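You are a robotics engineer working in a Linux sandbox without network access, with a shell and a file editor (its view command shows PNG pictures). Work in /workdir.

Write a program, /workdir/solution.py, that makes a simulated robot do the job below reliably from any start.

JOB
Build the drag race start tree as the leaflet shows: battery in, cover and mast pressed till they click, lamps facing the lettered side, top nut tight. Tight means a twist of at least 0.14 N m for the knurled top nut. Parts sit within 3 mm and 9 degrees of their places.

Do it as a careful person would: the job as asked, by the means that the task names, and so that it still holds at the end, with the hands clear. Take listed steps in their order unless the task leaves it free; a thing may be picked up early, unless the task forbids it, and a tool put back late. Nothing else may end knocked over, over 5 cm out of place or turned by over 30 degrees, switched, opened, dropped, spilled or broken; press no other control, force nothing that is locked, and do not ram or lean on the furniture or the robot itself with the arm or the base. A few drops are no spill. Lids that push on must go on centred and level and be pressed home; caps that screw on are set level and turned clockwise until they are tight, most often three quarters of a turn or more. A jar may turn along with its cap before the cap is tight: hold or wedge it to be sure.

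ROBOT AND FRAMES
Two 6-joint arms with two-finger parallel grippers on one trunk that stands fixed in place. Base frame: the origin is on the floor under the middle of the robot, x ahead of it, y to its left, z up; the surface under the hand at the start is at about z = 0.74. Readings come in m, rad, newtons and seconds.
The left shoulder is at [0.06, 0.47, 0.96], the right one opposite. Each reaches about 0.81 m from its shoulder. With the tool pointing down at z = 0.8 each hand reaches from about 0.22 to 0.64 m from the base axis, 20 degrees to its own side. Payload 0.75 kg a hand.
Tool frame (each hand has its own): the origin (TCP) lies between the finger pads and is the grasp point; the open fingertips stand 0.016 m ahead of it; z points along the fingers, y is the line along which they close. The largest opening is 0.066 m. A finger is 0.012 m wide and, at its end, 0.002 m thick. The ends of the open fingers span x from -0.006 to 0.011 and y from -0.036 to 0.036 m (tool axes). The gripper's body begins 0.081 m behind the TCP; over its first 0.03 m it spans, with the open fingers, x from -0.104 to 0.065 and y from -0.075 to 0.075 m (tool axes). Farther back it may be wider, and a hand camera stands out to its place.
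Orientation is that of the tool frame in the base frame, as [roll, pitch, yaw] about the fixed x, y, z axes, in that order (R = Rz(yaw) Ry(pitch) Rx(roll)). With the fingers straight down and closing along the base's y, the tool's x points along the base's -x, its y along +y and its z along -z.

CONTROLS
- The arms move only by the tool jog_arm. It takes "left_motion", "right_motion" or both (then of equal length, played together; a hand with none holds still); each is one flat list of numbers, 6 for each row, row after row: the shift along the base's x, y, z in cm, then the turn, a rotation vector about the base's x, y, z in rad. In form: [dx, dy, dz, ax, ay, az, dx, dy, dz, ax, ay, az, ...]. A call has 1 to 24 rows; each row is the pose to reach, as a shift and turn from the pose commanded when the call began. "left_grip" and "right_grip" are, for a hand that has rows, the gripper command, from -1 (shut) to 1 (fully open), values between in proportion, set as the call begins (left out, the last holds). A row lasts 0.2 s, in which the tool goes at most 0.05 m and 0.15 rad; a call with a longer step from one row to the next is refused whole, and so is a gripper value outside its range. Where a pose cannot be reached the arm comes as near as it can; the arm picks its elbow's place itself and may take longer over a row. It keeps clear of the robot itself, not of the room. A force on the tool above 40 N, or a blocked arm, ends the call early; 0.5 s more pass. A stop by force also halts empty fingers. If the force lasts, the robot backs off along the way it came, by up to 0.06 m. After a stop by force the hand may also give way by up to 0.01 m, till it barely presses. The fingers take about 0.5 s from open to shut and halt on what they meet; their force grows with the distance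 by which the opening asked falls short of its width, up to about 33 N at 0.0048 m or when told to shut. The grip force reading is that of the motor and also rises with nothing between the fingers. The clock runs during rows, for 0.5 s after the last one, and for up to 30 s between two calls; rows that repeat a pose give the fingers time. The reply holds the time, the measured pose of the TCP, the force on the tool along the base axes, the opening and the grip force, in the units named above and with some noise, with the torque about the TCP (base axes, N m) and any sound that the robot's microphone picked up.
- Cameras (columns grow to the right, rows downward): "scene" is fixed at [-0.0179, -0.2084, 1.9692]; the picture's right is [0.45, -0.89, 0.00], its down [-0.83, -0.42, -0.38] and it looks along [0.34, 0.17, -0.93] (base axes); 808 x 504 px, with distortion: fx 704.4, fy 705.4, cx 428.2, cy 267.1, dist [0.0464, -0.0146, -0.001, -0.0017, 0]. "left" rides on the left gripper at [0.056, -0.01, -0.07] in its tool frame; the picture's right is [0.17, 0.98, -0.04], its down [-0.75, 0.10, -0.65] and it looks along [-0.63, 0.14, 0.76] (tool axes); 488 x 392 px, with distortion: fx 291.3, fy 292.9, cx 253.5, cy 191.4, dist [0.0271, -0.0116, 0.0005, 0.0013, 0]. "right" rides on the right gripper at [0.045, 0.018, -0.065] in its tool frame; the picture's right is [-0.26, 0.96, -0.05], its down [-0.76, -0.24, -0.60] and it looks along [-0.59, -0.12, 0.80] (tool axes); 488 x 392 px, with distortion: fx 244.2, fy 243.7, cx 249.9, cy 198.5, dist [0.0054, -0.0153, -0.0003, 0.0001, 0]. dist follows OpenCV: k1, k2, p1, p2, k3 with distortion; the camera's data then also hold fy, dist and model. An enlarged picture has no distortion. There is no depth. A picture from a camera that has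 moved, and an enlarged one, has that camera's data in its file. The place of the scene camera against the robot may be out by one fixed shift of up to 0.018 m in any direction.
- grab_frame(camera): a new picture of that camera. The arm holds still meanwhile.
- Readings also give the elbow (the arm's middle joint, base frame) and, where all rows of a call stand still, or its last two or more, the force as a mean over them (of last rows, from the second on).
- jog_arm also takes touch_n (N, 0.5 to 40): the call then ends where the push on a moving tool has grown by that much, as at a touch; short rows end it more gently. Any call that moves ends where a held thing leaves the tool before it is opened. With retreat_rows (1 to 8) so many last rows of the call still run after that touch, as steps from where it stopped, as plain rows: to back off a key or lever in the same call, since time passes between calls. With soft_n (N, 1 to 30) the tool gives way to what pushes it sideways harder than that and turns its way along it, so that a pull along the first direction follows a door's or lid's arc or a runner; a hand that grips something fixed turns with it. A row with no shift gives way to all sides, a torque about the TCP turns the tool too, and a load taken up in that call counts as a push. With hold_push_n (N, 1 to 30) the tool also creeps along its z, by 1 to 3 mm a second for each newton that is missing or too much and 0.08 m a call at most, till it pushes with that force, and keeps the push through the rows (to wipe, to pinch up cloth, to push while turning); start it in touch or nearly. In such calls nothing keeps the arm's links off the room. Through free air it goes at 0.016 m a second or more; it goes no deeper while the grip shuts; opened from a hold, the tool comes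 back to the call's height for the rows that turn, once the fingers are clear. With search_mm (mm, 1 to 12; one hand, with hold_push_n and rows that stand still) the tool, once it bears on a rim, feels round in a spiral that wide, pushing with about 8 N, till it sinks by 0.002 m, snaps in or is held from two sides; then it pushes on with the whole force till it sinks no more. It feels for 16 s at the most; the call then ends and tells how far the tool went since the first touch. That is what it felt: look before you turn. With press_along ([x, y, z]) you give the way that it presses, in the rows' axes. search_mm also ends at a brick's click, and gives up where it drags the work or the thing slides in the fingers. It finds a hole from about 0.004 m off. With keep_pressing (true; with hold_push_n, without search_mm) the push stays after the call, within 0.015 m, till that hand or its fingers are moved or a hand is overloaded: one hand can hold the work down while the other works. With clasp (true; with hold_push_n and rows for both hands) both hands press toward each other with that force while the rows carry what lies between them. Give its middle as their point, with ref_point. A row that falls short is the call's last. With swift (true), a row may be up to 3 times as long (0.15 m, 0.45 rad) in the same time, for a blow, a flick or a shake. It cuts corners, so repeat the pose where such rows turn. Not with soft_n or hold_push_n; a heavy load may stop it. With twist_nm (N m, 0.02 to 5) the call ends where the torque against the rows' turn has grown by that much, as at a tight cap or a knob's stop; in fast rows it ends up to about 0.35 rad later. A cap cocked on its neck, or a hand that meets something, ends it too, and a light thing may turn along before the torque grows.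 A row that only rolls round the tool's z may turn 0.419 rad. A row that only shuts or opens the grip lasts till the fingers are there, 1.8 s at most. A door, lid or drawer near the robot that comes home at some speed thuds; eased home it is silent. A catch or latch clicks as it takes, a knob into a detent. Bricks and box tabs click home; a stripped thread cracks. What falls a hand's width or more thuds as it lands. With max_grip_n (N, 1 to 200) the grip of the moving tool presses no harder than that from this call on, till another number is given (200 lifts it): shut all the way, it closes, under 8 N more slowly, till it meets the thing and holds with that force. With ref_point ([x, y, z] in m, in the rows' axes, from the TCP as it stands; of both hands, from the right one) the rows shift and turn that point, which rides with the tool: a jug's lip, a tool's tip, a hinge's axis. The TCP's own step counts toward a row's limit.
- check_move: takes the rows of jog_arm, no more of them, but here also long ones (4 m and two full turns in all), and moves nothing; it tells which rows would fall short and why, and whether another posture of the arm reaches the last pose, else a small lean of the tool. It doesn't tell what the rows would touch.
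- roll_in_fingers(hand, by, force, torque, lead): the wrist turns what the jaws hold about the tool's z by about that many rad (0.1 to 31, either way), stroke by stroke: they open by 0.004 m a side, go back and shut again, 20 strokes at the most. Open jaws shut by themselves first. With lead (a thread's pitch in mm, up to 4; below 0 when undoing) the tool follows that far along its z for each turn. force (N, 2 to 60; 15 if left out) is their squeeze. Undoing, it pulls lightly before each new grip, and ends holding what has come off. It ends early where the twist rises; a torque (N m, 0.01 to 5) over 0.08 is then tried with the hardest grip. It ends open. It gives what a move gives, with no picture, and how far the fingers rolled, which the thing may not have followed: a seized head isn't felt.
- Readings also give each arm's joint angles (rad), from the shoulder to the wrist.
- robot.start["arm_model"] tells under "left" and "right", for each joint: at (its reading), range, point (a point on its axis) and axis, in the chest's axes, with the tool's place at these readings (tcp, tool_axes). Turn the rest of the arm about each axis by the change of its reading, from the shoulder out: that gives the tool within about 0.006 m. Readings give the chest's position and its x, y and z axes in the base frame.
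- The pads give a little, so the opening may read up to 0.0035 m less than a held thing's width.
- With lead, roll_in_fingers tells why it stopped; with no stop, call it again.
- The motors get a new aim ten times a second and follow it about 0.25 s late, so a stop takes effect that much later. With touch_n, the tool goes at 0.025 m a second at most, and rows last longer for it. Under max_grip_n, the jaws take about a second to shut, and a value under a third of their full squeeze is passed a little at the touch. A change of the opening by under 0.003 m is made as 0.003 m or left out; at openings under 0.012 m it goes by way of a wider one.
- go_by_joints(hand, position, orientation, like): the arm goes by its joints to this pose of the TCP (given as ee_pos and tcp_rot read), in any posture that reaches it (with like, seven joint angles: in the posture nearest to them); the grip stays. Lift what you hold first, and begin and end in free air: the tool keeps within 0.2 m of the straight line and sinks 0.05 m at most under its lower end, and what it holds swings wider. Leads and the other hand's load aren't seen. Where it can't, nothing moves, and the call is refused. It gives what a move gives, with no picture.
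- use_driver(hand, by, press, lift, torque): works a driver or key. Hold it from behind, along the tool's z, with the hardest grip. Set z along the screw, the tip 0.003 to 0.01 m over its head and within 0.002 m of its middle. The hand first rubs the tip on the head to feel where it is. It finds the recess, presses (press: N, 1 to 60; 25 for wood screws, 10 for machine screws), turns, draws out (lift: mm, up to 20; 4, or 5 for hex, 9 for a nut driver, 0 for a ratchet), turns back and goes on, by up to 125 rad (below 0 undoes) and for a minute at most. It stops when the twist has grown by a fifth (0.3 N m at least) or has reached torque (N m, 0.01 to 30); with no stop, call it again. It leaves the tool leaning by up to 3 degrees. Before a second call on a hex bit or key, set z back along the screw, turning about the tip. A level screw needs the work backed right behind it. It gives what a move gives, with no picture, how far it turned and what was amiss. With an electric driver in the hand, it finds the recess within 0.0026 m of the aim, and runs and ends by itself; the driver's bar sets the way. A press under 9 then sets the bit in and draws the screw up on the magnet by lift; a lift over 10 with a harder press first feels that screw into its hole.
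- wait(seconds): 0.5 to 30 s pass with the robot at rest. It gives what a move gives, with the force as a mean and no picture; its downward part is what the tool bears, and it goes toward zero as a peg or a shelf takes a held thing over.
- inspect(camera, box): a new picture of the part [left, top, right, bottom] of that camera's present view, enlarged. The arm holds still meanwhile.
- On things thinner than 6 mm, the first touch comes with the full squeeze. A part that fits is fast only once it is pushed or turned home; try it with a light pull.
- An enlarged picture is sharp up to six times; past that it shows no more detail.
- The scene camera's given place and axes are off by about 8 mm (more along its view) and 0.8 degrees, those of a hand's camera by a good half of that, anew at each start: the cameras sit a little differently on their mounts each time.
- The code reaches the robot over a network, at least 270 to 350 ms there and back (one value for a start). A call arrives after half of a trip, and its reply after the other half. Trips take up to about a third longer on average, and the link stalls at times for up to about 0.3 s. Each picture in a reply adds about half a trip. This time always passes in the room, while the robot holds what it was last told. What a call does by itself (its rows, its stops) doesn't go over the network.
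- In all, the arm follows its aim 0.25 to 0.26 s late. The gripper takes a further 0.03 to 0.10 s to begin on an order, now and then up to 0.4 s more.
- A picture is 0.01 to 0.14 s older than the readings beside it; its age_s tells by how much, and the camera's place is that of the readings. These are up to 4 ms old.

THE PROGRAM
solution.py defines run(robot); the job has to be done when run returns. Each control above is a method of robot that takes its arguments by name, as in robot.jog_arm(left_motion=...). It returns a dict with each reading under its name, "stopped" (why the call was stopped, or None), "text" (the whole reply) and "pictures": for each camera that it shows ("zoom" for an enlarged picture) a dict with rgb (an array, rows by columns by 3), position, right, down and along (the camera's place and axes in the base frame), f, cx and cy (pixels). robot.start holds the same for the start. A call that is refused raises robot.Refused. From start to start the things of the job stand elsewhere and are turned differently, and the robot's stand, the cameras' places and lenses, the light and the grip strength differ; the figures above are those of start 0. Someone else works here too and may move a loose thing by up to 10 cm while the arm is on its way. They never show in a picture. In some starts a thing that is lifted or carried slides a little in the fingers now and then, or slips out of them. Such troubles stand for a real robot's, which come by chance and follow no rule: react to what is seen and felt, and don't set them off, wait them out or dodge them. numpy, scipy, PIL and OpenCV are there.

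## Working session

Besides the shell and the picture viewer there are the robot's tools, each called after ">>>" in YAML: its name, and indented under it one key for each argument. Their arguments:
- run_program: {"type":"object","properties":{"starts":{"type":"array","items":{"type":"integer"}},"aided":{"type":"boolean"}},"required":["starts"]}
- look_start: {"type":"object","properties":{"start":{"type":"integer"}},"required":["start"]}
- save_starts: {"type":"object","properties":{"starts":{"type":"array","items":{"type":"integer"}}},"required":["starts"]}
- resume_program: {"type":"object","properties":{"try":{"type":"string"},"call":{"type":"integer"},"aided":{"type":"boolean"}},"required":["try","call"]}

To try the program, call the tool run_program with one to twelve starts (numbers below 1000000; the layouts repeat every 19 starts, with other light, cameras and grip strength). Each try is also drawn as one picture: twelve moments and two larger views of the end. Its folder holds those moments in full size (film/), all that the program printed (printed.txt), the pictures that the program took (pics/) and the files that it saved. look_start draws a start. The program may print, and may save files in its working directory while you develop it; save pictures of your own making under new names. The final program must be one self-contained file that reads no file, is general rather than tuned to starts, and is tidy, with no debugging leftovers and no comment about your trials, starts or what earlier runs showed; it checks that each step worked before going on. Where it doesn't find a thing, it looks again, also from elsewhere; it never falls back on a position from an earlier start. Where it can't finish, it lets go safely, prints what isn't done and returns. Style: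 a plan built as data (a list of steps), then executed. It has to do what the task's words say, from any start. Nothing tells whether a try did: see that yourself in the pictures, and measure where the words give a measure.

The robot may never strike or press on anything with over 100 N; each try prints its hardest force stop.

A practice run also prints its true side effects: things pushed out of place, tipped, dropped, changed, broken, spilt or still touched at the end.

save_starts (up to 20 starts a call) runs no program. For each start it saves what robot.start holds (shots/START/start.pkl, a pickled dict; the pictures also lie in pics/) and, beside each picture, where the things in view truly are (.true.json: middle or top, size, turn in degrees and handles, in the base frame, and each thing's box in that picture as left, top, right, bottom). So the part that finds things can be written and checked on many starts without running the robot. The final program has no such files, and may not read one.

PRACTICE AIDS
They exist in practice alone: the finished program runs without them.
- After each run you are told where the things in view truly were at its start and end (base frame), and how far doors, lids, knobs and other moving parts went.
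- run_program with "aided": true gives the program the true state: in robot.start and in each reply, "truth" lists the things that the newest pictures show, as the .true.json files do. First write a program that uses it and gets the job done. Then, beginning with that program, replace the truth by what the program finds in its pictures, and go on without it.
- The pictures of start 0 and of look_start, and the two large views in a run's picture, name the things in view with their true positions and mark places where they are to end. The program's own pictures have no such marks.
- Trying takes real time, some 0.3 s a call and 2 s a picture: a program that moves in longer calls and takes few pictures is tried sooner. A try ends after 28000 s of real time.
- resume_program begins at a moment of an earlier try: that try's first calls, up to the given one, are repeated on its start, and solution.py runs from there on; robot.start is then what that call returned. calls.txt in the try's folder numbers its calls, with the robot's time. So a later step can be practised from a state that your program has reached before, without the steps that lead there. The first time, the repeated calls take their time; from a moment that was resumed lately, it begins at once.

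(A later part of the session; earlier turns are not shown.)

View /workdir/runs/025_start3/film.png

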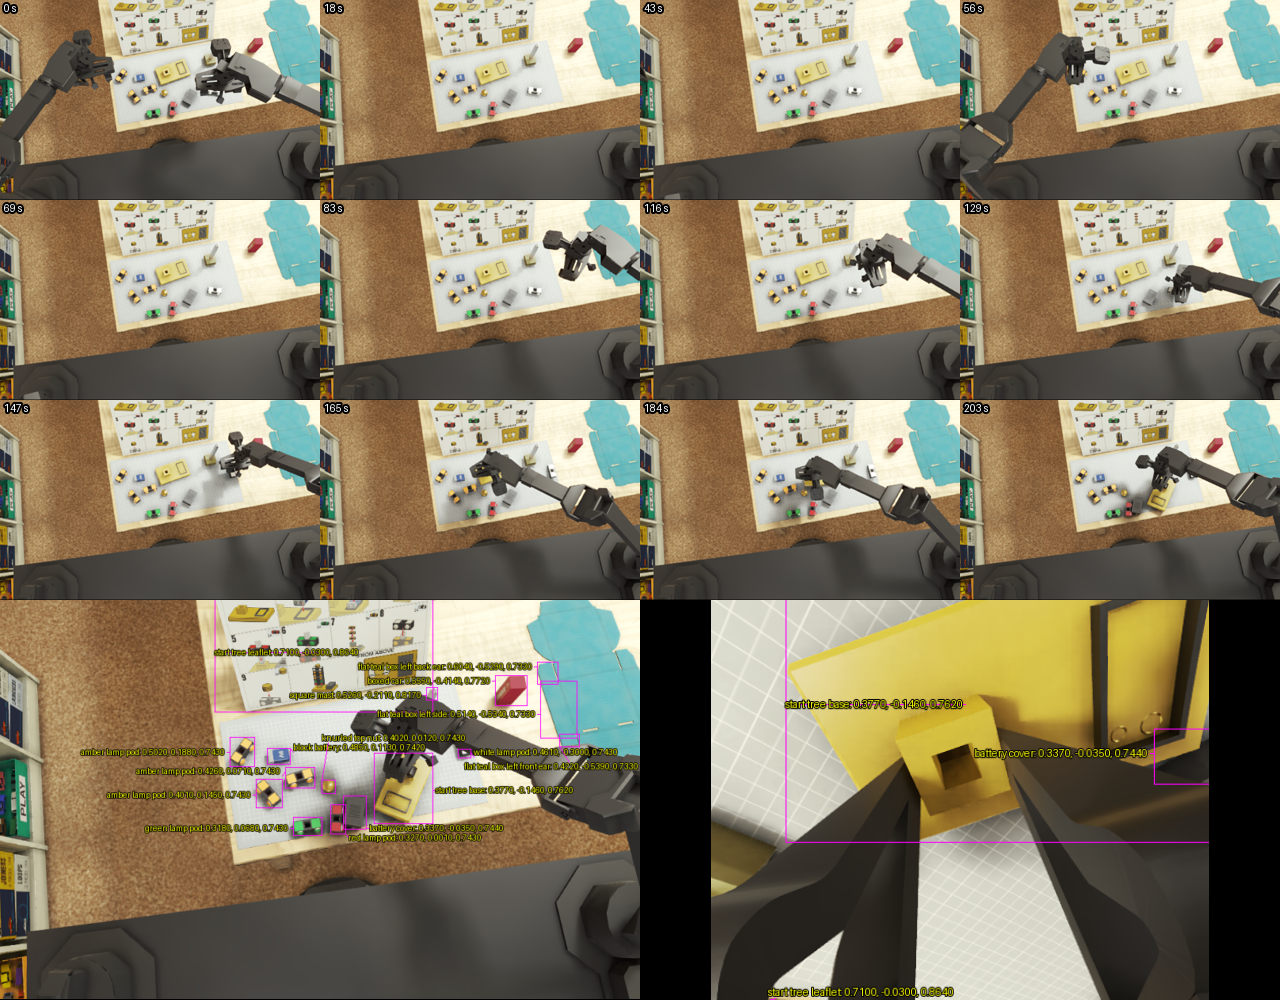

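```bash
cd /workdir && wc -l src/*.py dev/hooks.py && cat src/a_geom.py src/b_view.py
```

```text
    86 src/a_geom.py
   188 src/b_view.py
   263 src/c_edges.py
   153 src/d_shapes.py
   316 src/e_arm.py
   348 src/f_bench.py
   301 src/g_plan.py
   316 src/h_build.py
    52 src/i_run.py
   118 dev/hooks.py
  2141 total
from dataclasses import dataclass
from functools import lru_cache
from itertools import product
from typing import Callable

import cv2
import numpy as np
from numpy.lib.stride_tricks import sliding_window_view
from scipy.optimize import linear_sum_assignment
from scipy.spatial import ConvexHull
from scipy.spatial.transform import Rotation

MM = 0.001
UP = np.array([0.0, 0.0, 1.0])
DOWN = np.diag([-1.0, 1.0, -1.0])


# ---------------------------------------------------------------- geometry

def turn(vector):
    return Rotation.from_rotvec(np.array(vector, float)).as_matrix()


def turn_of(matrix):
    return Rotation.from_matrix(matrix).as_rotvec()


def about_z(angle):
    return turn([0.0, 0.0, angle])


def frame(axes=None, origin=(0.0, 0.0, 0.0)):
    """A rigid pose as a 4 x 4 matrix."""
    pose = np.eye(4)
    if axes is not None:
        pose[:3, :3] = axes
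    pose[:3, 3] = origin
    return pose


def shift(x=0.0, y=0.0, z=0.0):
    return frame(None, (x, y, z))


def upright(origin, yaw):
    return frame(about_z(yaw), origin)


def inverse(pose):
    return frame(pose[:3, :3].T, -pose[:3, :3].T @ pose[:3, 3])


def apply(pose, points):
    return np.asarray(points, float) @ pose[:3, :3].T + pose[:3, 3]


def yaw_of(pose):
    return float(np.arctan2(pose[1, 0] - pose[0, 1], pose[0, 0] + pose[1, 1]))


def tilt_of(pose):
    return float(np.arccos(np.clip(pose[2, 2], -1.0, 1.0)))


def gap(pose, goal):
    """Shift and turn, along the outer axes, that lead from one pose to another; also for rows of poses."""
    turns = turn_of(goal[..., :3, :3] @ np.swapaxes(pose[..., :3, :3], -1, -2))
    return np.concatenate([goal[..., :3, 3] - pose[..., :3, 3], turns], -1)


def nudged(pose, step):
    return frame(turn(step[3:6]) @ pose[:3, :3], pose[:3, 3] + step[:3])


def wrap(angle, period=2 * np.pi):
    return (angle + period / 2) % period - period / 2


def norm(vectors):
    return np.linalg.norm(vectors, axis=-1)


def unit(vectors):
    vectors = np.asarray(vectors, float)
    return vectors / np.maximum(norm(vectors), 1e-12)[..., None]


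# ---------------------------------------------------------------- pictures and the mat's grid

GRID = 10 * MM


class View:
    """An undistorted picture with its camera's pose, as given and as best known."""

    def __init__(self, picture):
        self.rgb = np.ascontiguousarray(picture["rgb"]).astype(np.uint8)
        self.size = np.array(self.rgb.shape[1::-1])
        self.f = float(picture["f"])
        self.centre = np.array([picture["cx"], picture["cy"]], float) - 0.5
        self.lens = np.array([[self.f, 0, self.centre[0]], [0, self.f, self.centre[1]], [0, 0, 1]])
        axes = np.column_stack([picture[key] for key in ("right", "down", "along")])
        self.given = frame(Rotation.from_matrix(axes).as_matrix(), picture["position"])
        self.pose = self.given.copy()
        self.cache = {}

    @property
    def eye(self):
        return self.pose[:3, 3]

    def depth(self, points):
        return (np.asarray(points) - self.eye) @ self.pose[:3, 2]

    def project(self, points):
        local = (np.asarray(points) - self.eye) @ self.pose[:3, :3]
        return local[..., :2] / np.maximum(local[..., 2:], MM) * self.f + self.centre

    def shows(self, points, border=3):
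        pixels = self.project(points)
        return ((pixels > border) & (pixels < self.size - 1 - border)).all(-1) & (self.depth(points) > 0.02)

    def rays(self, pixels):
        pixels = np.asarray(pixels, float)
        return np.concatenate([(pixels - self.centre) / self.f, np.ones(pixels.shape[:-1] + (1,))], -1)

    def on_level(self, pixels, height):
        rays = self.rays(pixels) @ self.pose[:3, :3].T
        return self.eye + rays * (height - self.eye[2]) / np.minimum(rays[..., 2:], -0.05)

    def pixels_per_mm(self, point):
        return self.f * MM / max(float(self.depth(point)), 0.02)

    def colours(self, points):
        return sample(self.rgb, self.project(points)).astype(float)


def sample(image, pixels, mode=cv2.INTER_LINEAR):
    flat = np.asarray(pixels, np.float32).reshape(-1, pixels.shape[-2], 2)
    values = cv2.remap(image, flat, None, mode, borderMode=cv2.BORDER_REPLICATE)
    return values.reshape(pixels.shape[:-1] + image.shape[2:])


def grid_lines(view):
    """Rays to points on thin bright lines, the lines' normals, and their width as an angle."""
    above = view.eye[2]
    sigma = float(np.clip(0.35 * MM * view.f / above, 0.9, 2.5))
    grey = cv2.GaussianBlur(np.log(view.rgb.astype(np.float32).mean(2) + 12), (0, 0), sigma)
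    gx, gy, xx, yy, xy = (cv2.Sobel(grey, -1, a, b, scale=(a + b) / 8)
                          for a, b in ((1, 0), (0, 1), (2, 0), (0, 2), (1, 1)))
    bend = np.maximum(np.hypot((xx - yy) / 2, xy) - (xx + yy) / 2, 1e-6)
    across = 0.5 * np.arctan2(cv2.GaussianBlur(-2 * xy * bend, (0, 0), 1.3 * sigma),
                              cv2.GaussianBlur((yy - xx) * bend, (0, 0), 1.3 * sigma))
    nx, ny = np.cos(across), np.sin(across)
    off = (gx * nx + gy * ny) / bend
    span = cv2.morphologyEx(grey, cv2.MORPH_GRADIENT, np.ones((2 * int(2.5 * sigma) + 1,) * 2, np.uint8))
    on = (np.abs(off) < 0.55) & (bend * sigma ** 2 > 0.005) & (span < 0.35) & (grey > np.log(55))
    on[:4] = on[-4:] = False
    on[:, :4] = on[:, -4:] = False
    normals = np.c_[nx[on], ny[on]]
    rays = view.rays(np.argwhere(on)[:, ::-1] + normals * off[on][:, None])
    sink = rays @ view.pose[2, :3]
    keep = np.flatnonzero((sink < -0.2) & (view.f * GRID * sink ** 2 / above / norm(rays) > 3.5 * sigma))
    keep = np.sort(keep[np.argsort(bend[on][keep])[len(keep) // 3:]])
    return rays[keep], normals[keep], np.full(len(keep), sigma / view.f)


def line_misfit(axes, rays, normals):
    """Sine of the angle between each line and either direction of the grid."""
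    return np.array([(unit(axes[k, :2] - rays[:, :2] * axes[k, 2]) * normals).sum(1) for k in (0, 1)])


def on_floor(pose, rays):
    rays = rays @ pose[:3, :3].T
    return pose[:2, 3] - rays[:, :2] / rays[:, 2:] * pose[2, 3]


def grid_pose(lines, guess, tilt_known=False):
    """A camera's pose over the grid, in the cell nearest to the guess, and how firm it is; or None."""
    rays, normals, widths = (part[::max(1, len(part) // 6000)] for part in lines)
    if len(rays) < 200:
        return None
    axes = guess[:3, :3]
    for slack in (0.25, 0.2, 0.15, 0.1, 0.1, 0.07, 0.07, 0.05, 0.05, 0.05):
        both = line_misfit(axes, rays, normals)
        pick = np.abs(both).argmin(0), np.arange(len(rays))
        miss = both[pick]
        slope = np.stack([line_misfit(turn(e) @ axes, rays, normals)[pick] - miss for e in 1e-4 * np.eye(3)], 1) / 1e-4
        weight = 1 / (1 + (miss / slack) ** 2) ** 2
        damping = np.diag([1e5, 1e5, 0.3] if tilt_known else [0.3] * 3)
        axes = turn(-1.3 * np.linalg.solve(slope.T * weight @ slope + damping, slope.T @ (weight * miss))) @ axes
    keep = np.abs(miss) < 0.2
    if keep.sum() < 150:
        return None
    rays, normals, widths, family = rays[keep], normals[keep], widths[keep], 1 - pick[0][keep]
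    pick = np.arange(len(rays)), family

    # Height and phase come from the densest patch; the fit then grows outward from it.
    height = guess[2, 3]
    flat = on_floor(frame(axes, UP), rays)
    radius = max(0.035 / height, 0.07)
    seeds = flat[::max(1, len(flat) // 150)]
    heights = height + np.linspace(-1, 1, 121) * min(0.03 + 0.03 * height, 0.3 * height)
    best, most = None, 0
    for _ in range(4):
        if not len(seeds) or most > 0.6 * len(rays):
            break
        close = norm(seeds[:, None] - flat[None, ::3]) < radius
        middle = seeds[np.minimum(close @ family[::3], close @ (1 - family[::3])).argmax()]
        seeds = seeds[norm(seeds - middle) > 1.5 * radius]
        away = norm(flat - middle) / radius
        waves = np.array([np.exp(2j * np.pi / GRID * np.outer(heights, (flat - middle)[(away < 1) & (family == k), k]))
                          .sum(1) for k in (0, 1)])
        top = np.abs(waves).sum(0).argmax()
        pose = frame(axes, np.r_[-np.angle(waves[:, top]) / (2 * np.pi) * GRID - middle * heights[top], heights[top]])
        for reach, slack in ((1, 1.5), (1.3, 1.5), (1.7, 1.5), (2.2, 1), (3, 1), (4.5, 1), (7, 0.7), (30, 0.5), (30, 0.5)):
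            at = on_floor(pose, rays)[pick]
            line = np.abs(on_floor(pose, rays + np.c_[normals, 0 * widths] * widths[:, None])[pick] - at) + 1e-9
            miss = wrap(at, GRID) / line
            slope = np.stack([on_floor(nudged(pose, e), rays)[pick] - at for e in 1e-5 * np.eye(6)], 1)
            slope /= 1e-5 * line[:, None]
            weight = (away < reach) / (1 + (miss / slack) ** 2) ** 2
            firmness = slope.T * weight @ slope + np.diag([1e4] * 3 + [3e3] * 3)
            pose = nudged(pose, -np.linalg.solve(firmness, slope.T @ (weight * miss)))
        agree = [np.cos(2 * np.pi * at[family == k] / GRID).sum() for k in (0, 1)]
        if min(agree) > 60 and sum(agree) > max(most, 0.15 * len(rays)):
            pose[:2, 3] = guess[:2, 3] + wrap(pose[:2, 3] - guess[:2, 3], GRID)
            best, most = (pose, firmness), sum(agree)
    return best



def grid_heading(lines, pose):
    """The direction, within a quarter turn, in which the grid's lines run as seen from this pose."""
    rays, normals, _ = lines
    run = on_floor(pose, rays + np.c_[normals[:, ::-1] * (1e-4, -1e-4), 0 * rays[:, 0]]) - on_floor(pose, rays)
    angles = 4 * np.arctan2(run[:, 1], run[:, 0])
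    tried = np.linspace(-np.pi, np.pi, 180)
    return tried[np.argmax([np.exp(12 * np.cos(angles - angle)).sum() for angle in tried])] / 4


def overhead(views, low, high, density=2.0):
    """Views from one place merged into one that looks straight down on a rectangle of the table."""
    eye, scale = views[0].eye, density / MM
    size = np.round((np.array(high) - low) * scale).astype(int)
    merged = View({"rgb": np.zeros((*size, 3)), "f": eye[2] * scale, "position": eye,
                   "cx": (high[1] - eye[1]) * scale + 0.5, "cy": (high[0] - eye[0]) * scale + 0.5,
                   "right": (0, -1, 0), "down": (-1, 0, 0), "along": (0, 0, -1)})
    for view in views:
        warp = merged.lens @ merged.pose[:3, :3].T @ view.pose[:3, :3] @ np.linalg.inv(view.lens)
        inner = np.pad(np.ones(view.size[::-1] - 4, np.uint8), 2)
        inside = cv2.warpPerspective(inner, warp, size[::-1], flags=cv2.INTER_NEAREST) > 0
        ahead = np.linalg.inv(warp)[2]
        inside &= ahead[0] * np.arange(size[1]) + ahead[1] * np.arange(size[0])[:, None] + ahead[2] > 0
        old, new = merged.rgb[inside], cv2.warpPerspective(view.rgb, warp, size[::-1])[inside]
        shared = np.flatnonzero(old[:, 1] > 0)[::50]
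        exposure = np.median(old[shared] / (new[shared] + 0.5), 0) if len(shared) else 1.0
        merged.rgb[inside] = np.minimum(new * np.float32(exposure), 255)
    return merged


def bare_mat(view, low, high):
    """The grid's crossings that an overhead view shows uncovered."""
    xs, ys = (np.arange(np.ceil(a / GRID) + 1, np.floor(b / GRID)) * GRID for a, b in zip(low, high))
    nodes = np.stack([*np.meshgrid(xs, ys, indexing="ij"), np.zeros((len(xs), len(ys)))], -1)
    grey = np.log(view.rgb.astype(np.float32).mean(2) + 12)
    lines = []
    for along, across in ((np.eye(3)[0], np.eye(3)[1]), (np.eye(3)[1], np.eye(3)[0])):
        for side in (-1, 1):
            left, middle, right = (np.mean([sample(grey, view.project(nodes + (side * t * along + k * across) * MM))
                                            for t in np.arange(1.5, 6, 0.5)], 0) for k in (-1.5, 0, 1.5))
            lines.append(middle - np.maximum(left, right))
    weakest = np.min(lines, 0)
    bare = (weakest > 0.3 * np.sort(weakest, None)[-min(200, weakest.size // 8)]).astype(np.uint8)
    return nodes[cv2.morphologyEx(bare, cv2.MORPH_OPEN, np.ones((3, 3), np.uint8), borderValue=0) > 0]
```

```bash
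cd /workdir && cat src/c_edges.py src/d_shapes.py
```

```text
# ---------------------------------------------------------------- edge models and their fit to pictures

class Shape:
    """The edges by which a thing is recognised and the convex solids that hide them; built in mm."""

    def __init__(self, spacing=1.5):
        self.spacing = spacing
        self.rows = np.zeros((0, 11))
        self.solids = []

    def line(self, start, end, dark=(0, 0, 0), weight=1.0, radius=0.0):
        """A straight edge; dark points to its darker side. With a radius: the outline of a cylinder."""
        start, end = np.array(start, float), np.array(end, float)
        count = max(1, int(norm(end - start) / self.spacing))
        points = start + np.outer((np.arange(count) + 0.75) / (count + 0.5), end - start)
        rest = np.r_[unit(end - start), dark, weight, radius * MM]
        self.rows = np.vstack([self.rows, np.c_[points * MM, np.tile(rest, (count, 1))]])

    def loop(self, corners, inside=0, weight=1.0):
        """A closed outline whose inside is darker (-1), brighter (1) or either (0)."""
        for start, end in zip(corners, np.roll(corners, -1, 0)):
            self.line(start, end, inside * unit((start + end) / 2 - corners.mean(0)), weight)

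    def solid(self, *outlines):
        planes = ConvexHull(np.vstack(outlines) * MM).equations
        self.solids.append(np.unique(planes.round(7), axis=0))

    def prism(self, lower, upper, weights=(1.0, 1.0, 1.0)):
        """A solid between two outlines, with weights for its lower, rising and upper edges."""
        self.solid(lower, upper)
        self.loop(lower, weight=weights[0])
        self.loop(upper, weight=weights[2])
        for start, end in zip(lower, upper):
            self.line(start, end, weight=weights[1])
        self.rows = self.rows[self.rows[:, 9] > 0]

    def placed(self, pose=np.eye(4), scale=1.0):
        other = Shape()
        axes = pose[:3, :3].T
        other.rows = np.c_[apply(pose, self.rows[:, :3] * scale), self.rows[:, 3:6] @ axes,
                           self.rows[:, 6:9] @ axes, self.rows[:, 9], self.rows[:, 10] * scale]
        for planes in self.solids:
            normals = planes[:, :3] @ axes
            other.solids.append(np.c_[normals, planes[:, 3] * scale - normals @ pose[:3, 3]])
        return other

    def __add__(self, other):
        both = Shape()
        both.rows, both.solids = np.vstack([self.rows, other.rows]), self.solids + other.solids
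        return both

    def seen(self, eye, pose, blockers=()):
        """The rows, in the thing's own frame, of the edge points that can be seen from the eye."""
        rows, local = self.rows.copy(), apply(inverse(pose), eye)
        rows[:, :3] += rows[:, 10:] * unit(np.cross(rows[:, 3:6], rows[:, :3] - local))
        rows = rows[~hidden(local, rows[:, :3], self.solids, -0.1 * MM)]
        return rows[~hidden(eye, apply(pose, rows[:, :3]), blockers, 0.4 * MM)]


def rectangle(half_x, half_y, z, x=0.0, y=0.0):
    return np.array([[x + a * half_x, y + b * half_y, z] for a, b in ((-1, -1), (1, -1), (1, 1), (-1, 1))], float)


def circle(radius, z, sides=24):
    angles = np.arange(sides) * 2 * np.pi / sides
    return np.c_[radius * np.cos(angles), radius * np.sin(angles), np.full(sides, float(z))]


def hidden(eye, points, solids, margin):
    """Which points lie behind or in one of the solids, grown by the margin."""
    behind = np.zeros(len(points), bool)
    for planes in solids:
        rate = (points - eye) @ planes[:, :3].T
        cut = (margin - planes[:, :3] @ eye - planes[:, 3]) / np.where(np.abs(rate) < 1e-12, 1e-12, rate)
        enter = np.where(rate <= -1e-12, cut, 0.0).max(1, initial=0.0)
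        behind |= enter < np.where(rate > -1e-12, cut, 1.0).min(1, initial=1.0)
    return behind


def outline(view, rows, pose):
    """Pixels of edge points, their normals toward the brighter side, and whether that side is known."""
    pixels = view.project(apply(pose, rows[:, :3]))
    along = view.project(apply(pose, rows[:, :3] + 0.1 * MM * rows[:, 3:6])) - pixels
    normals = unit(along)[:, ::-1] * (1, -1)
    dark = ((view.project(apply(pose, rows[:, :3] + 0.1 * MM * rows[:, 6:9])) - pixels) * normals).sum(1)
    return pixels, np.where(dark[:, None] > 0, -normals, normals), rows[:, 6:9].any(1)


def without_grid(view, density):
    """The picture with thin bright lines taken out, on a scale that lifts the dark tones."""
    size = int(np.clip(2 * round(0.45 * density + 0.3) + 1, 3, 9))
    if ("plain", size) not in view.cache:
        opened = cv2.morphologyEx(cv2.GaussianBlur(view.rgb, (0, 0), 0.7), cv2.MORPH_OPEN,
                                  cv2.getStructuringElement(cv2.MORPH_ELLIPSE if size > 3 else cv2.MORPH_RECT, (size, size)))
        view.cache["plain", size] = np.log(opened.astype(np.float32) + 120)
    return view.cache["plain", size]


def edge_maps(view, density, slack):
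    """For 16 signed and 8 unsigned directions, how near (within about slack mm) a matching edge is."""
    factor = min(1.0, round(1.3 / (slack * density), 2))
    if ("edges", factor) not in view.cache:
        image = cv2.resize(without_grid(view, density), None, fx=factor, fy=factor, interpolation=cv2.INTER_AREA)
        gx, gy = cv2.Scharr(image, -1, 1, 0, scale=1 / 16), cv2.Scharr(image, -1, 0, 1, scale=1 / 16)
        size = np.sqrt((gx * gx + gy * gy).mean(2))
        angle = 0.5 * np.arctan2(2 * (gx * gy).sum(2), (gx * gx - gy * gy).sum(2))
        normal = np.dstack([np.cos(angle), np.sin(angle)])
        light = image.max(2)
        angle += np.pi * (cv2.Scharr(light, -1, 1, 0) * normal[..., 0] + cv2.Scharr(light, -1, 0, 1) * normal[..., 1] < 0)
        here = np.indices(size.shape, np.float32)[::-1].transpose(1, 2, 0)
        crest = size >= 0.95 * np.maximum(sample(size, here + normal), sample(size, here - normal))
        strength = crest * np.clip(np.log(np.maximum(size, 1e-6) / 0.012) / np.log(7), 0, 1)
        maps = np.zeros((24,) + size.shape, np.uint8)
        for k in range(16):
            match = (240 * strength * np.clip(2 - np.abs(wrap(angle - k * np.pi / 8)) / 0.24, 0, 1)).astype(np.uint8)
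            near = cv2.dilate(match, np.ones((3, 3), np.uint8))
            maps[k] = match // 6 + near // 2 + cv2.dilate(near, np.ones((3, 3), np.uint8)) // 3
        maps[16:] = np.maximum(maps[:8], maps[8:16])
        maps[:, [0, -1]] = maps[:, :, [0, -1]] = 0
        view.cache["edges", factor] = maps
    return view.cache["edges", factor], factor


def map_index(normals, signed):
    step = np.round(np.arctan2(normals[:, 1], normals[:, 0]) / (np.pi / 8)).astype(int)
    return np.where(signed, step % 16, 16 + step % 8)


def thinned(rows, count):
    """So many rows, drawn evenly by their weight."""
    total = np.cumsum(rows[:, 9])
    return rows[np.searchsorted(total, (np.arange(count) + 0.5) / count * total[-1])]


def matches(view, shape, pose, offsets, slack, blockers=(), count=120):
    """How well the picture bears out the thing at the pose moved by each offset, from 0 to 1."""
    rows = shape.seen(view.eye, pose, blockers)
    rows = rows[view.shows(apply(pose, rows[:, :3]))]
    if len(rows) < 8:
        return np.zeros(len(offsets))
    rows = thinned(rows, count)
    points = apply(pose, rows[:, :3])
    density = 1.25 ** round(np.log(view.pixels_per_mm(points.mean(0))) / np.log(1.25))
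    maps, factor = edge_maps(view, density, slack)
    pixels = ((view.project(points + offsets[:, None]) + 0.5) * factor).astype(int)
    pixels = np.clip(pixels, 0, np.array(maps.shape[:0:-1]) - 1)
    return maps[map_index(*outline(view, rows, pose)[1:]), pixels[..., 1], pixels[..., 0]].mean(1) / 240


def lattice(reach, step, first=(1, 0, 0), second=(0, 1, 0)):
    ticks = np.arange(-round(reach / step), round(reach / step) + 1) * step
    return (ticks[:, None, None] * np.array(first) + ticks[None, :, None] * np.array(second)).reshape(-1, 3)


def seek(view, shape, pose, reach, swing, plane=np.eye(3), blockers=()):
    """The best match among shifts along the plane's first two axes and turns about its third."""
    middle = apply(pose, shape.rows[:, :3].mean(0))
    size = norm(np.cross(apply(pose, shape.rows[:, :3]) - middle, plane[:, 2])).max()
    for slack in (1.6, 0.7):
        offsets = lattice(reach, slack * MM, plane[:, 0], plane[:, 1])
        step = 1.5 * slack * MM / size
        found = []
        for angle in np.arange(-round(swing / step), round(swing / step) + 1) * step:
            turned = shift(*middle) @ frame(turn(plane[:, 2] * angle)) @ shift(*-middle) @ pose
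            scores = matches(view, shape, turned, offsets, slack, blockers) - 0.5 * norm(offsets) - 0.02 * abs(angle)
            found.append((scores.max(), offsets[scores.argmax()], turned))
        _, offset, turned = max(found, key=lambda entry: entry[0])
        pose, middle = shift(*offset) @ turned, middle + offset
        reach, swing = min(reach, 2.1 * MM), min(swing, step)
    return pose


def sweep(view, shape, rest, low, high, period):
    """Poses in a rectangle of an overhead view at which a thing resting so may lie, the likeliest first."""
    maps, factor = edge_maps(view, 2.0, 1.6)
    middle = apply(rest, shape.rows[:, :3]).mean(0)
    size = norm((apply(rest, shape.rows[:, :3]) - middle)[:, :2]).max()
    step = MM / (view.pixels_per_mm(middle) * factor)
    half = int(np.clip(0.07 * view.eye[2], 0.025, 0.05) / step)
    windows = sliding_window_view(np.pad(maps, ((0, 0), (2 * half,) * 2, (2 * half,) * 2)), (2 * half + 1,) * 2, (1, 2))
    found = []
    for x, y in product(*(np.arange(a + half * step, b + half * step, 2 * half * step) for a, b in zip(low, high))):
        for yaw in np.arange(0, period, 3.5 * MM / size):
            pose = upright((x, y, 0), yaw) @ rest
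            rows = shape.seen(view.eye, pose)
            pixels, normals, signed = outline(view, thinned(rows, 80), pose)
            pixels = np.clip(((pixels + 0.5) * factor).astype(int) + half, 0, np.array(windows.shape[2:0:-1]) - 1)
            scores = windows[map_index(normals, signed), pixels[:, 1], pixels[:, 0]].sum(0, np.int32)
            for _ in range(2):
                i, j = np.unravel_index(scores.argmax(), scores.shape)
                found.append((scores[i, j], shift((half - i) * step, (half - j) * step) @ pose))
                scores[max(i - 12, 0):i + 12, max(j - 12, 0):j + 12] = 0
    return [pose for _, pose in sorted(found, key=lambda entry: -entry[0])]


def edge_offsets(view, image, pixels, normals, signed, reach):
    """How far along its normal each point's edge lies in the picture, and how distinct it is."""
    ticks = np.arange(-np.ceil(reach) - 2, np.ceil(reach) + 2.1, 0.5)
    sideways = normals[:, ::-1] * (1, -1)
    lines = pixels[:, None] + ticks[:, None] * normals[:, None]
    profile = sum(sample(image, lines + k * sideways[:, None], cv2.INTER_CUBIC) for k in (-2, -1, 0, 1, 2)) / 5
    rise = profile[:, 4:] - profile[:, :-4]
    size = np.sqrt((rise * rise).mean(2))
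    size[signed[:, None] & (profile[:, 4:].max(2) < profile[:, :-4].max(2))] = 0
    inner, ticks = size[:, 1:-1], ticks[3:-3]
    peak = (inner >= size[:, :-2]) & (inner > size[:, 2:])
    merit = peak * np.sqrt(np.clip(inner - 0.006, 0, 0.12)) / (1 + (1.6 * ticks / reach) ** 2)
    each, best = np.arange(len(size)), merit.argmax(1)
    before, top, after = (size[each, best + k] for k in range(3))
    fine = 0.25 * (after - before) / np.maximum(2 * top - before - after, 1e-9)
    return ticks[best] + np.clip(fine, -0.3, 0.3), (merit[each, best] > 0) * np.clip((top - 0.008) / 0.03, 0, 1)


@dataclass
class Fit:
    pose: np.ndarray
    scale: float
    share: float
    count: float


def fit(sights, shape, pose, loose, axes=np.eye(3), prior=None, reaches=(1.5, 1.0, 0.6, 0.4, 0.3)):
    """Refine a pose on (view, blockers) pairs, with one shape for all or a list of one for each.

    Loose is the prior's spread along the axes, about them, and in scale.
    """
    prior = pose if prior is None else prior
    shapes = shape if isinstance(shape, list) else [shape] * len(sights)
    middle = shapes[0].rows[:, :3].mean(0)
    basis = np.kron(np.eye(2), axes)
    scale, share, count = 1.0, 0.0, 0.0
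    for reach in reaches:
        firmness = np.diag(1 / np.square(loose))
        pull = firmness @ np.r_[gap(pose @ shift(*middle), prior @ shift(*middle)) @ basis, 1 - scale]
        hits = count = 0.0
        for (view, blockers), shape in zip(sights, shapes):
            rows = shape.placed(scale=scale).seen(view.eye, pose, blockers)
            rows = rows[view.shows(apply(pose, rows[:, :3]), 5)]
            if len(rows) < 4:
                continue
            points = apply(pose, rows[:, :3])
            density = view.pixels_per_mm(points.mean(0))
            pixels, normals, signed = outline(view, rows, pose)
            span = max(reach * density, 1.5)
            miss, distinct = edge_offsets(view, without_grid(view, density), pixels, normals, signed, span)
            arms = points - apply(pose, middle)
            moves = [a + 0 * arms for a in axes.T] + [np.cross(a, arms) for a in axes.T] + [points - pose[:3, 3]]
            slope = np.stack([((view.project(points + 1e-5 * m) - pixels) * normals).sum(1) for m in moves], 1) / 1e-5
            weight = rows[:, 9] * distinct / (1 + (miss / (0.5 * span)) ** 2) ** 2
            firmness += slope.T * weight @ slope
            pull += slope.T @ (weight * miss)
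            hits += (rows[:, 9] * distinct * (np.abs(miss) < max(0.3 * density, 1.0))).sum()
            count += rows[:, 9].sum()
        step = np.linalg.solve(firmness, pull)
        pose = nudged(pose @ shift(*middle), basis @ step[:6]) @ shift(*-middle)
        scale, share = scale * (1 + step[6]), hits / max(count, 1.0)
    return Fit(pose, scale, share, count)


FIXED = 1e-6
ON_TABLE = (0.01, 0.01, FIXED, FIXED, FIXED, 0.2, FIXED)


# ---------------------------------------------------------------- the kit's parts, in mm at nominal size
# In each part's frame z is up from its underside and -y is the front, as it sits on the finished tree.

PLATE_TOP, SOCKET_TOP, SOCKET_X, BAY_TOP, BAY_X = 17.8, 37.8, -28.0, 22.6, 42.05
POD_HEIGHT, MAST_SHOULDER, MAST_NECK, MAST_TOP = 21.0, 143.3, 145.9, 158.6
BLOCK_TOP, BLOCK_FLOOR = 27.9, 5.0


def base_shape():
    shape = Shape(2.0)
    shape.prism(rectangle(70.2, 40.1, 2), rectangle(70.2, 40.1, PLATE_TOP - 2), (0.2, 0, 0.4))
    shape.prism(rectangle(70.2, 40.1, PLATE_TOP - 2), rectangle(68.2, 38.1, PLATE_TOP), (0, 0, 0.3))
    shape.prism(*(rectangle(14.05, 14.05, z, SOCKET_X) for z in (PLATE_TOP, SOCKET_TOP)), (0.3, 0.5, 0.7))
    shape.loop(rectangle(6.2, 6.2, SOCKET_TOP, SOCKET_X), -1, 2)
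    for half_x, half_y, inside in ((16.3, 27.3, -1), (13.9, 24.9, 1)):
        shape.loop(rectangle(half_x, half_y, BAY_TOP, BAY_X))
        shape.loop(rectangle(half_x, half_y, PLATE_TOP, BAY_X), inside)
    for side in (-1, 1):
        shape.solid(*(rectangle(1.2, 27.3, z, BAY_X + side * 15.1) for z in (PLATE_TOP - 1, BAY_TOP)))
        shape.solid(*(rectangle(16.3, 1.2, z, BAY_X, side * 26.1) for z in (PLATE_TOP - 1, BAY_TOP)))
    return shape


def battery_shape():
    shape = Shape()
    shape.prism(rectangle(13.3, 22.9, 1.7, y=1.4), rectangle(13.3, 22.9, 15.7, y=1.4), (0.5, 0, 0.7))
    shape.prism(rectangle(13.3, 22.9, 15.7, y=1.4), rectangle(11.6, 21.2, 17.4, y=1.4), (0, 0, 0.7))
    for side in (-1, 1):
        shape.line((-11.6, -10.4, 8.7 + side * 8.7), (11.6, -10.4, 8.7 + side * 8.7), (0, 1, 0), 2)
        shape.line((side * 13.3, -10.4, 1.7), (side * 13.3, -10.4, 15.7), (0, 1, 0))
    return shape


def cover_shape():
    shape = Shape()
    shape.prism(rectangle(19.7, 30.7, 0), rectangle(19.7, 30.7, 22.9), (0.6, 1, 1))
    for vent in range(-3, 4):
        shape.loop(rectangle(12.1, 0.7, 23.1, y=4.0 * vent), -1, 0.6)
    return shape


def mast_shape():
    shape = Shape(2.0)
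    shape.prism(rectangle(6, 6, 0), rectangle(6, 6, MAST_SHOULDER))
    shape.prism(rectangle(6, 6, MAST_SHOULDER), rectangle(3.2, 3.2, MAST_NECK), (0, 1, 1))
    shape.solid(circle(2.2, MAST_NECK), circle(2.2, MAST_TOP))
    shape.loop(circle(2.2, MAST_TOP, 12))
    for side in (-1, 1):
        shape.line((0, 0, MAST_NECK), (0, 0, MAST_TOP), radius=side * 2.85)
    return shape


def block_shape():
    shape = Shape(2.0)
    shape.prism(rectangle(22, 22, 0), rectangle(22, 22, BLOCK_TOP))
    return shape


def pod_shape():
    shape = Shape()
    shape.prism(rectangle(29.1, 11.05, 0), rectangle(29.1, 11.05, 20.9), (0.3, 0.5, 0.6))
    shape.loop(rectangle(6.3, 6.3, 20.9), -1, 0.6)
    for side in (-1, 1):
        shape.loop(rectangle(9.15, 9.65, POD_HEIGHT, side * 18.5), 1, 1.5)
        foot, rim, *dome = (circle(radius, -11.05 - proud, 16)[:, [0, 2, 1]] + (side * 18.5, 0, 10.45)
                            for radius, proud in ((9, -1), (9, 2), (7.2, 2), (5, 5), (1.5, 6.6)))
        shape.loop(rim, 0, 1)
        shape.solid(foot, rim)
        shape.solid(*(ring[::2] for ring in dome))
        centre = np.array([side * 18.5, -9.95, 10.45])
        for way in circle(0.01, 0, 32):
            shape.line(centre, centre + way, radius=8.1)
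    return shape


def nut_shape():
    shape = Shape()
    shape.prism(circle(13.45, 0, 48), circle(13.45, 16, 48), (0.8, 0, 1))
    for side in (-1, 1):
        shape.line((0, 0, 3), (0, 0, 15), weight=0.4, radius=side * 13.55)
    return shape


def finger_shape(width):
    """The outlines of the fingertips as the hand's own camera sees them, in the tool frame."""
    shape = Shape()
    for side in (-1, 1):
        corners = np.array([[-1.0, -0.1, 14.3], [7.8, -0.1, 14.5], [8.5, 0.8, 16.2],
                            [-11.5, 2.85, -15], [13.1, 2.9, -15], [14.8, 14.6, -15]])
        corners = (corners + (0, width / MM / 2, 0)) * (1, side, 1)
        shape.solid(corners, corners[[2, 5]] + corners[[0, 3]] - corners[[1, 4]])
        for start, end, weight in ((0, 1, 3), (0, 3, 1), (2, 5, 1)):
            shape.line(corners[start], corners[end], unit(corners.mean(0) - corners[[start, end]].mean(0)), weight)
    return shape


def finger_solids(width):
    """The fingers at full length, as they hide things from a camera."""
    shape = Shape()
    for side in (-1, 1):
        shape.solid(*(rectangle(half_x, half_y, z, x, side * (width / MM / 2 + y))
                      for half_x, half_y, z, x, y in ((5, 0.6, 15.5, 3.5, 0.5), (26, 14, -55, 0, 19))))
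    return shape


def hand_spheres(width):
    """Centres and radii of spheres that cover the fingers, the gripper's body, its camera and the wrist."""
    spheres = []
    for z, half, radius in ((14.5, 5, 1.5), (10, 6.5, 2), (4, 8, 3), (-4, 10.5, 4.5), (-14, 13.5, 6.5),
                            (-27, 17, 9), (-43, 22, 11), (-62, 25, 14)):
        for side, across in product((-1, 1), (-1, 0, 1)):
            spheres.append((2.5 + 0.05 * z + across * (half - radius), side * (width / MM / 2 + radius + 0.05 * (14.5 - z)), z, radius))
    spheres += [(x, y, -96, 19) for x in (-12, 5, 22) for y in np.linspace(-62, 62, 8)]
    spheres += [(x, y, -124, 30) for x in (-45, -65, -85) for y in (-6, 6)]
    spheres += [(52, y, z, 20) for y in (-12, 12) for z in (-74, -96)]
    spheres += [(0, 0, z, 40) for z in (-125, -150, -175, -200)]
    return np.array(spheres) * MM


@dataclass(frozen=True, eq=False)
class Kind:
    """What is known of one sort of part; lengths in mm."""
    shape: Shape
    boxes: tuple            # (low, high) corners of the boxes that cover it
    period: float           # the turn about z after which it is the same again
    grips: tuple = ()       # (direction of closing about z, width, point for the fingertips, most tilt in degrees, cost)
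    paint: tuple = ()       # points on its coloured surfaces


QUARTER = np.pi / 2
BASE = Kind(base_shape(), (((-70, -40, 0), (70, 40, PLATE_TOP)), ((-42, -14, 0), (-14, 14, SOCKET_TOP)),
                           ((26, -27, 0), (58, 27, BAY_TOP))), 4 * QUARTER,
            ((0, 28.1, (SOCKET_X, 0, 25), 45, 0), (QUARTER, 28.1, (SOCKET_X + 4, 0, 25), 45, 2)),
            tuple(product((-55, 0, 15), (-28, 0, 28), (PLATE_TOP,))))
BATTERY = Kind(battery_shape(), (((-13.3, -24.3, 0), (13.3, 24.3, 17.4)),), 4 * QUARTER,
               ((0, 26.6, (0, 0, 8.7), 180, 0), (QUARTER, 48.6, (0, 0, 8.7), 180, 6)),
               tuple(product((-10, 10), (-7, 0, 20), (0, 17.4))) + tuple(product((-13.3, 13.3), (-5, 8, 20), (9,))))
COVER = Kind(cover_shape(), (((-19.7, -30.7, 0), (19.7, 30.7, 23)),), 2 * QUARTER,
             ((0, 39.4, (0, 0, 11.5), 180, 0), (QUARTER, 61.4, (0, 0, 11.5), 180, 8)))
MAST = Kind(mast_shape(), (((-6, -6, 0), (6, 6, MAST_NECK)), ((-3, -3, 0), (3, 3, MAST_TOP))), QUARTER,
            tuple((way, 12, (0, 0, 85), 60, 0) for way in (0, QUARTER)))
BLOCK = Kind(block_shape(), (((-22, -22, 0), (22, 22, BLOCK_TOP)),), QUARTER)
POD = Kind(pod_shape(), (((-29.1, -11.05, 0), (29.1, 11.05, POD_HEIGHT)), ((-27, -18, 2), (-10, 0, 19)),
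                         ((10, -18, 2), (27, 0, 19))), 4 * QUARTER,
           ((QUARTER, 22.1, (0, 0, 11), 15, 0), (QUARTER, 22.1, (0, 0, 15.5), 45, 3), (0, 58.2, (0, 0, 10.5), 180, 2)),
           tuple(product((-23, -14, 14, 23), (-5, 5), (POD_HEIGHT,))) + tuple(product((-21, -16, 16, 21), (-16,), (6, 15))))
NUT = Kind(nut_shape(), (((-13.5, -13.5, 0), (13.5, 13.5, 20)),), 0.01,
           tuple((way, 27, (0, 0, 4.5), 180, 0) for way in np.arange(6) * np.pi / 6),
           tuple(product((-7, 7), (-7, 7), (0, 19))))

TINTS = {"red": (0.81, -0.3, -0.51), "green": (-0.66, 0.75, -0.09), "amber": (0.52, 0.28, -0.8),
         "blue": (-0.6, -0.18, 0.78), "white": (0, 0, 0)}
```

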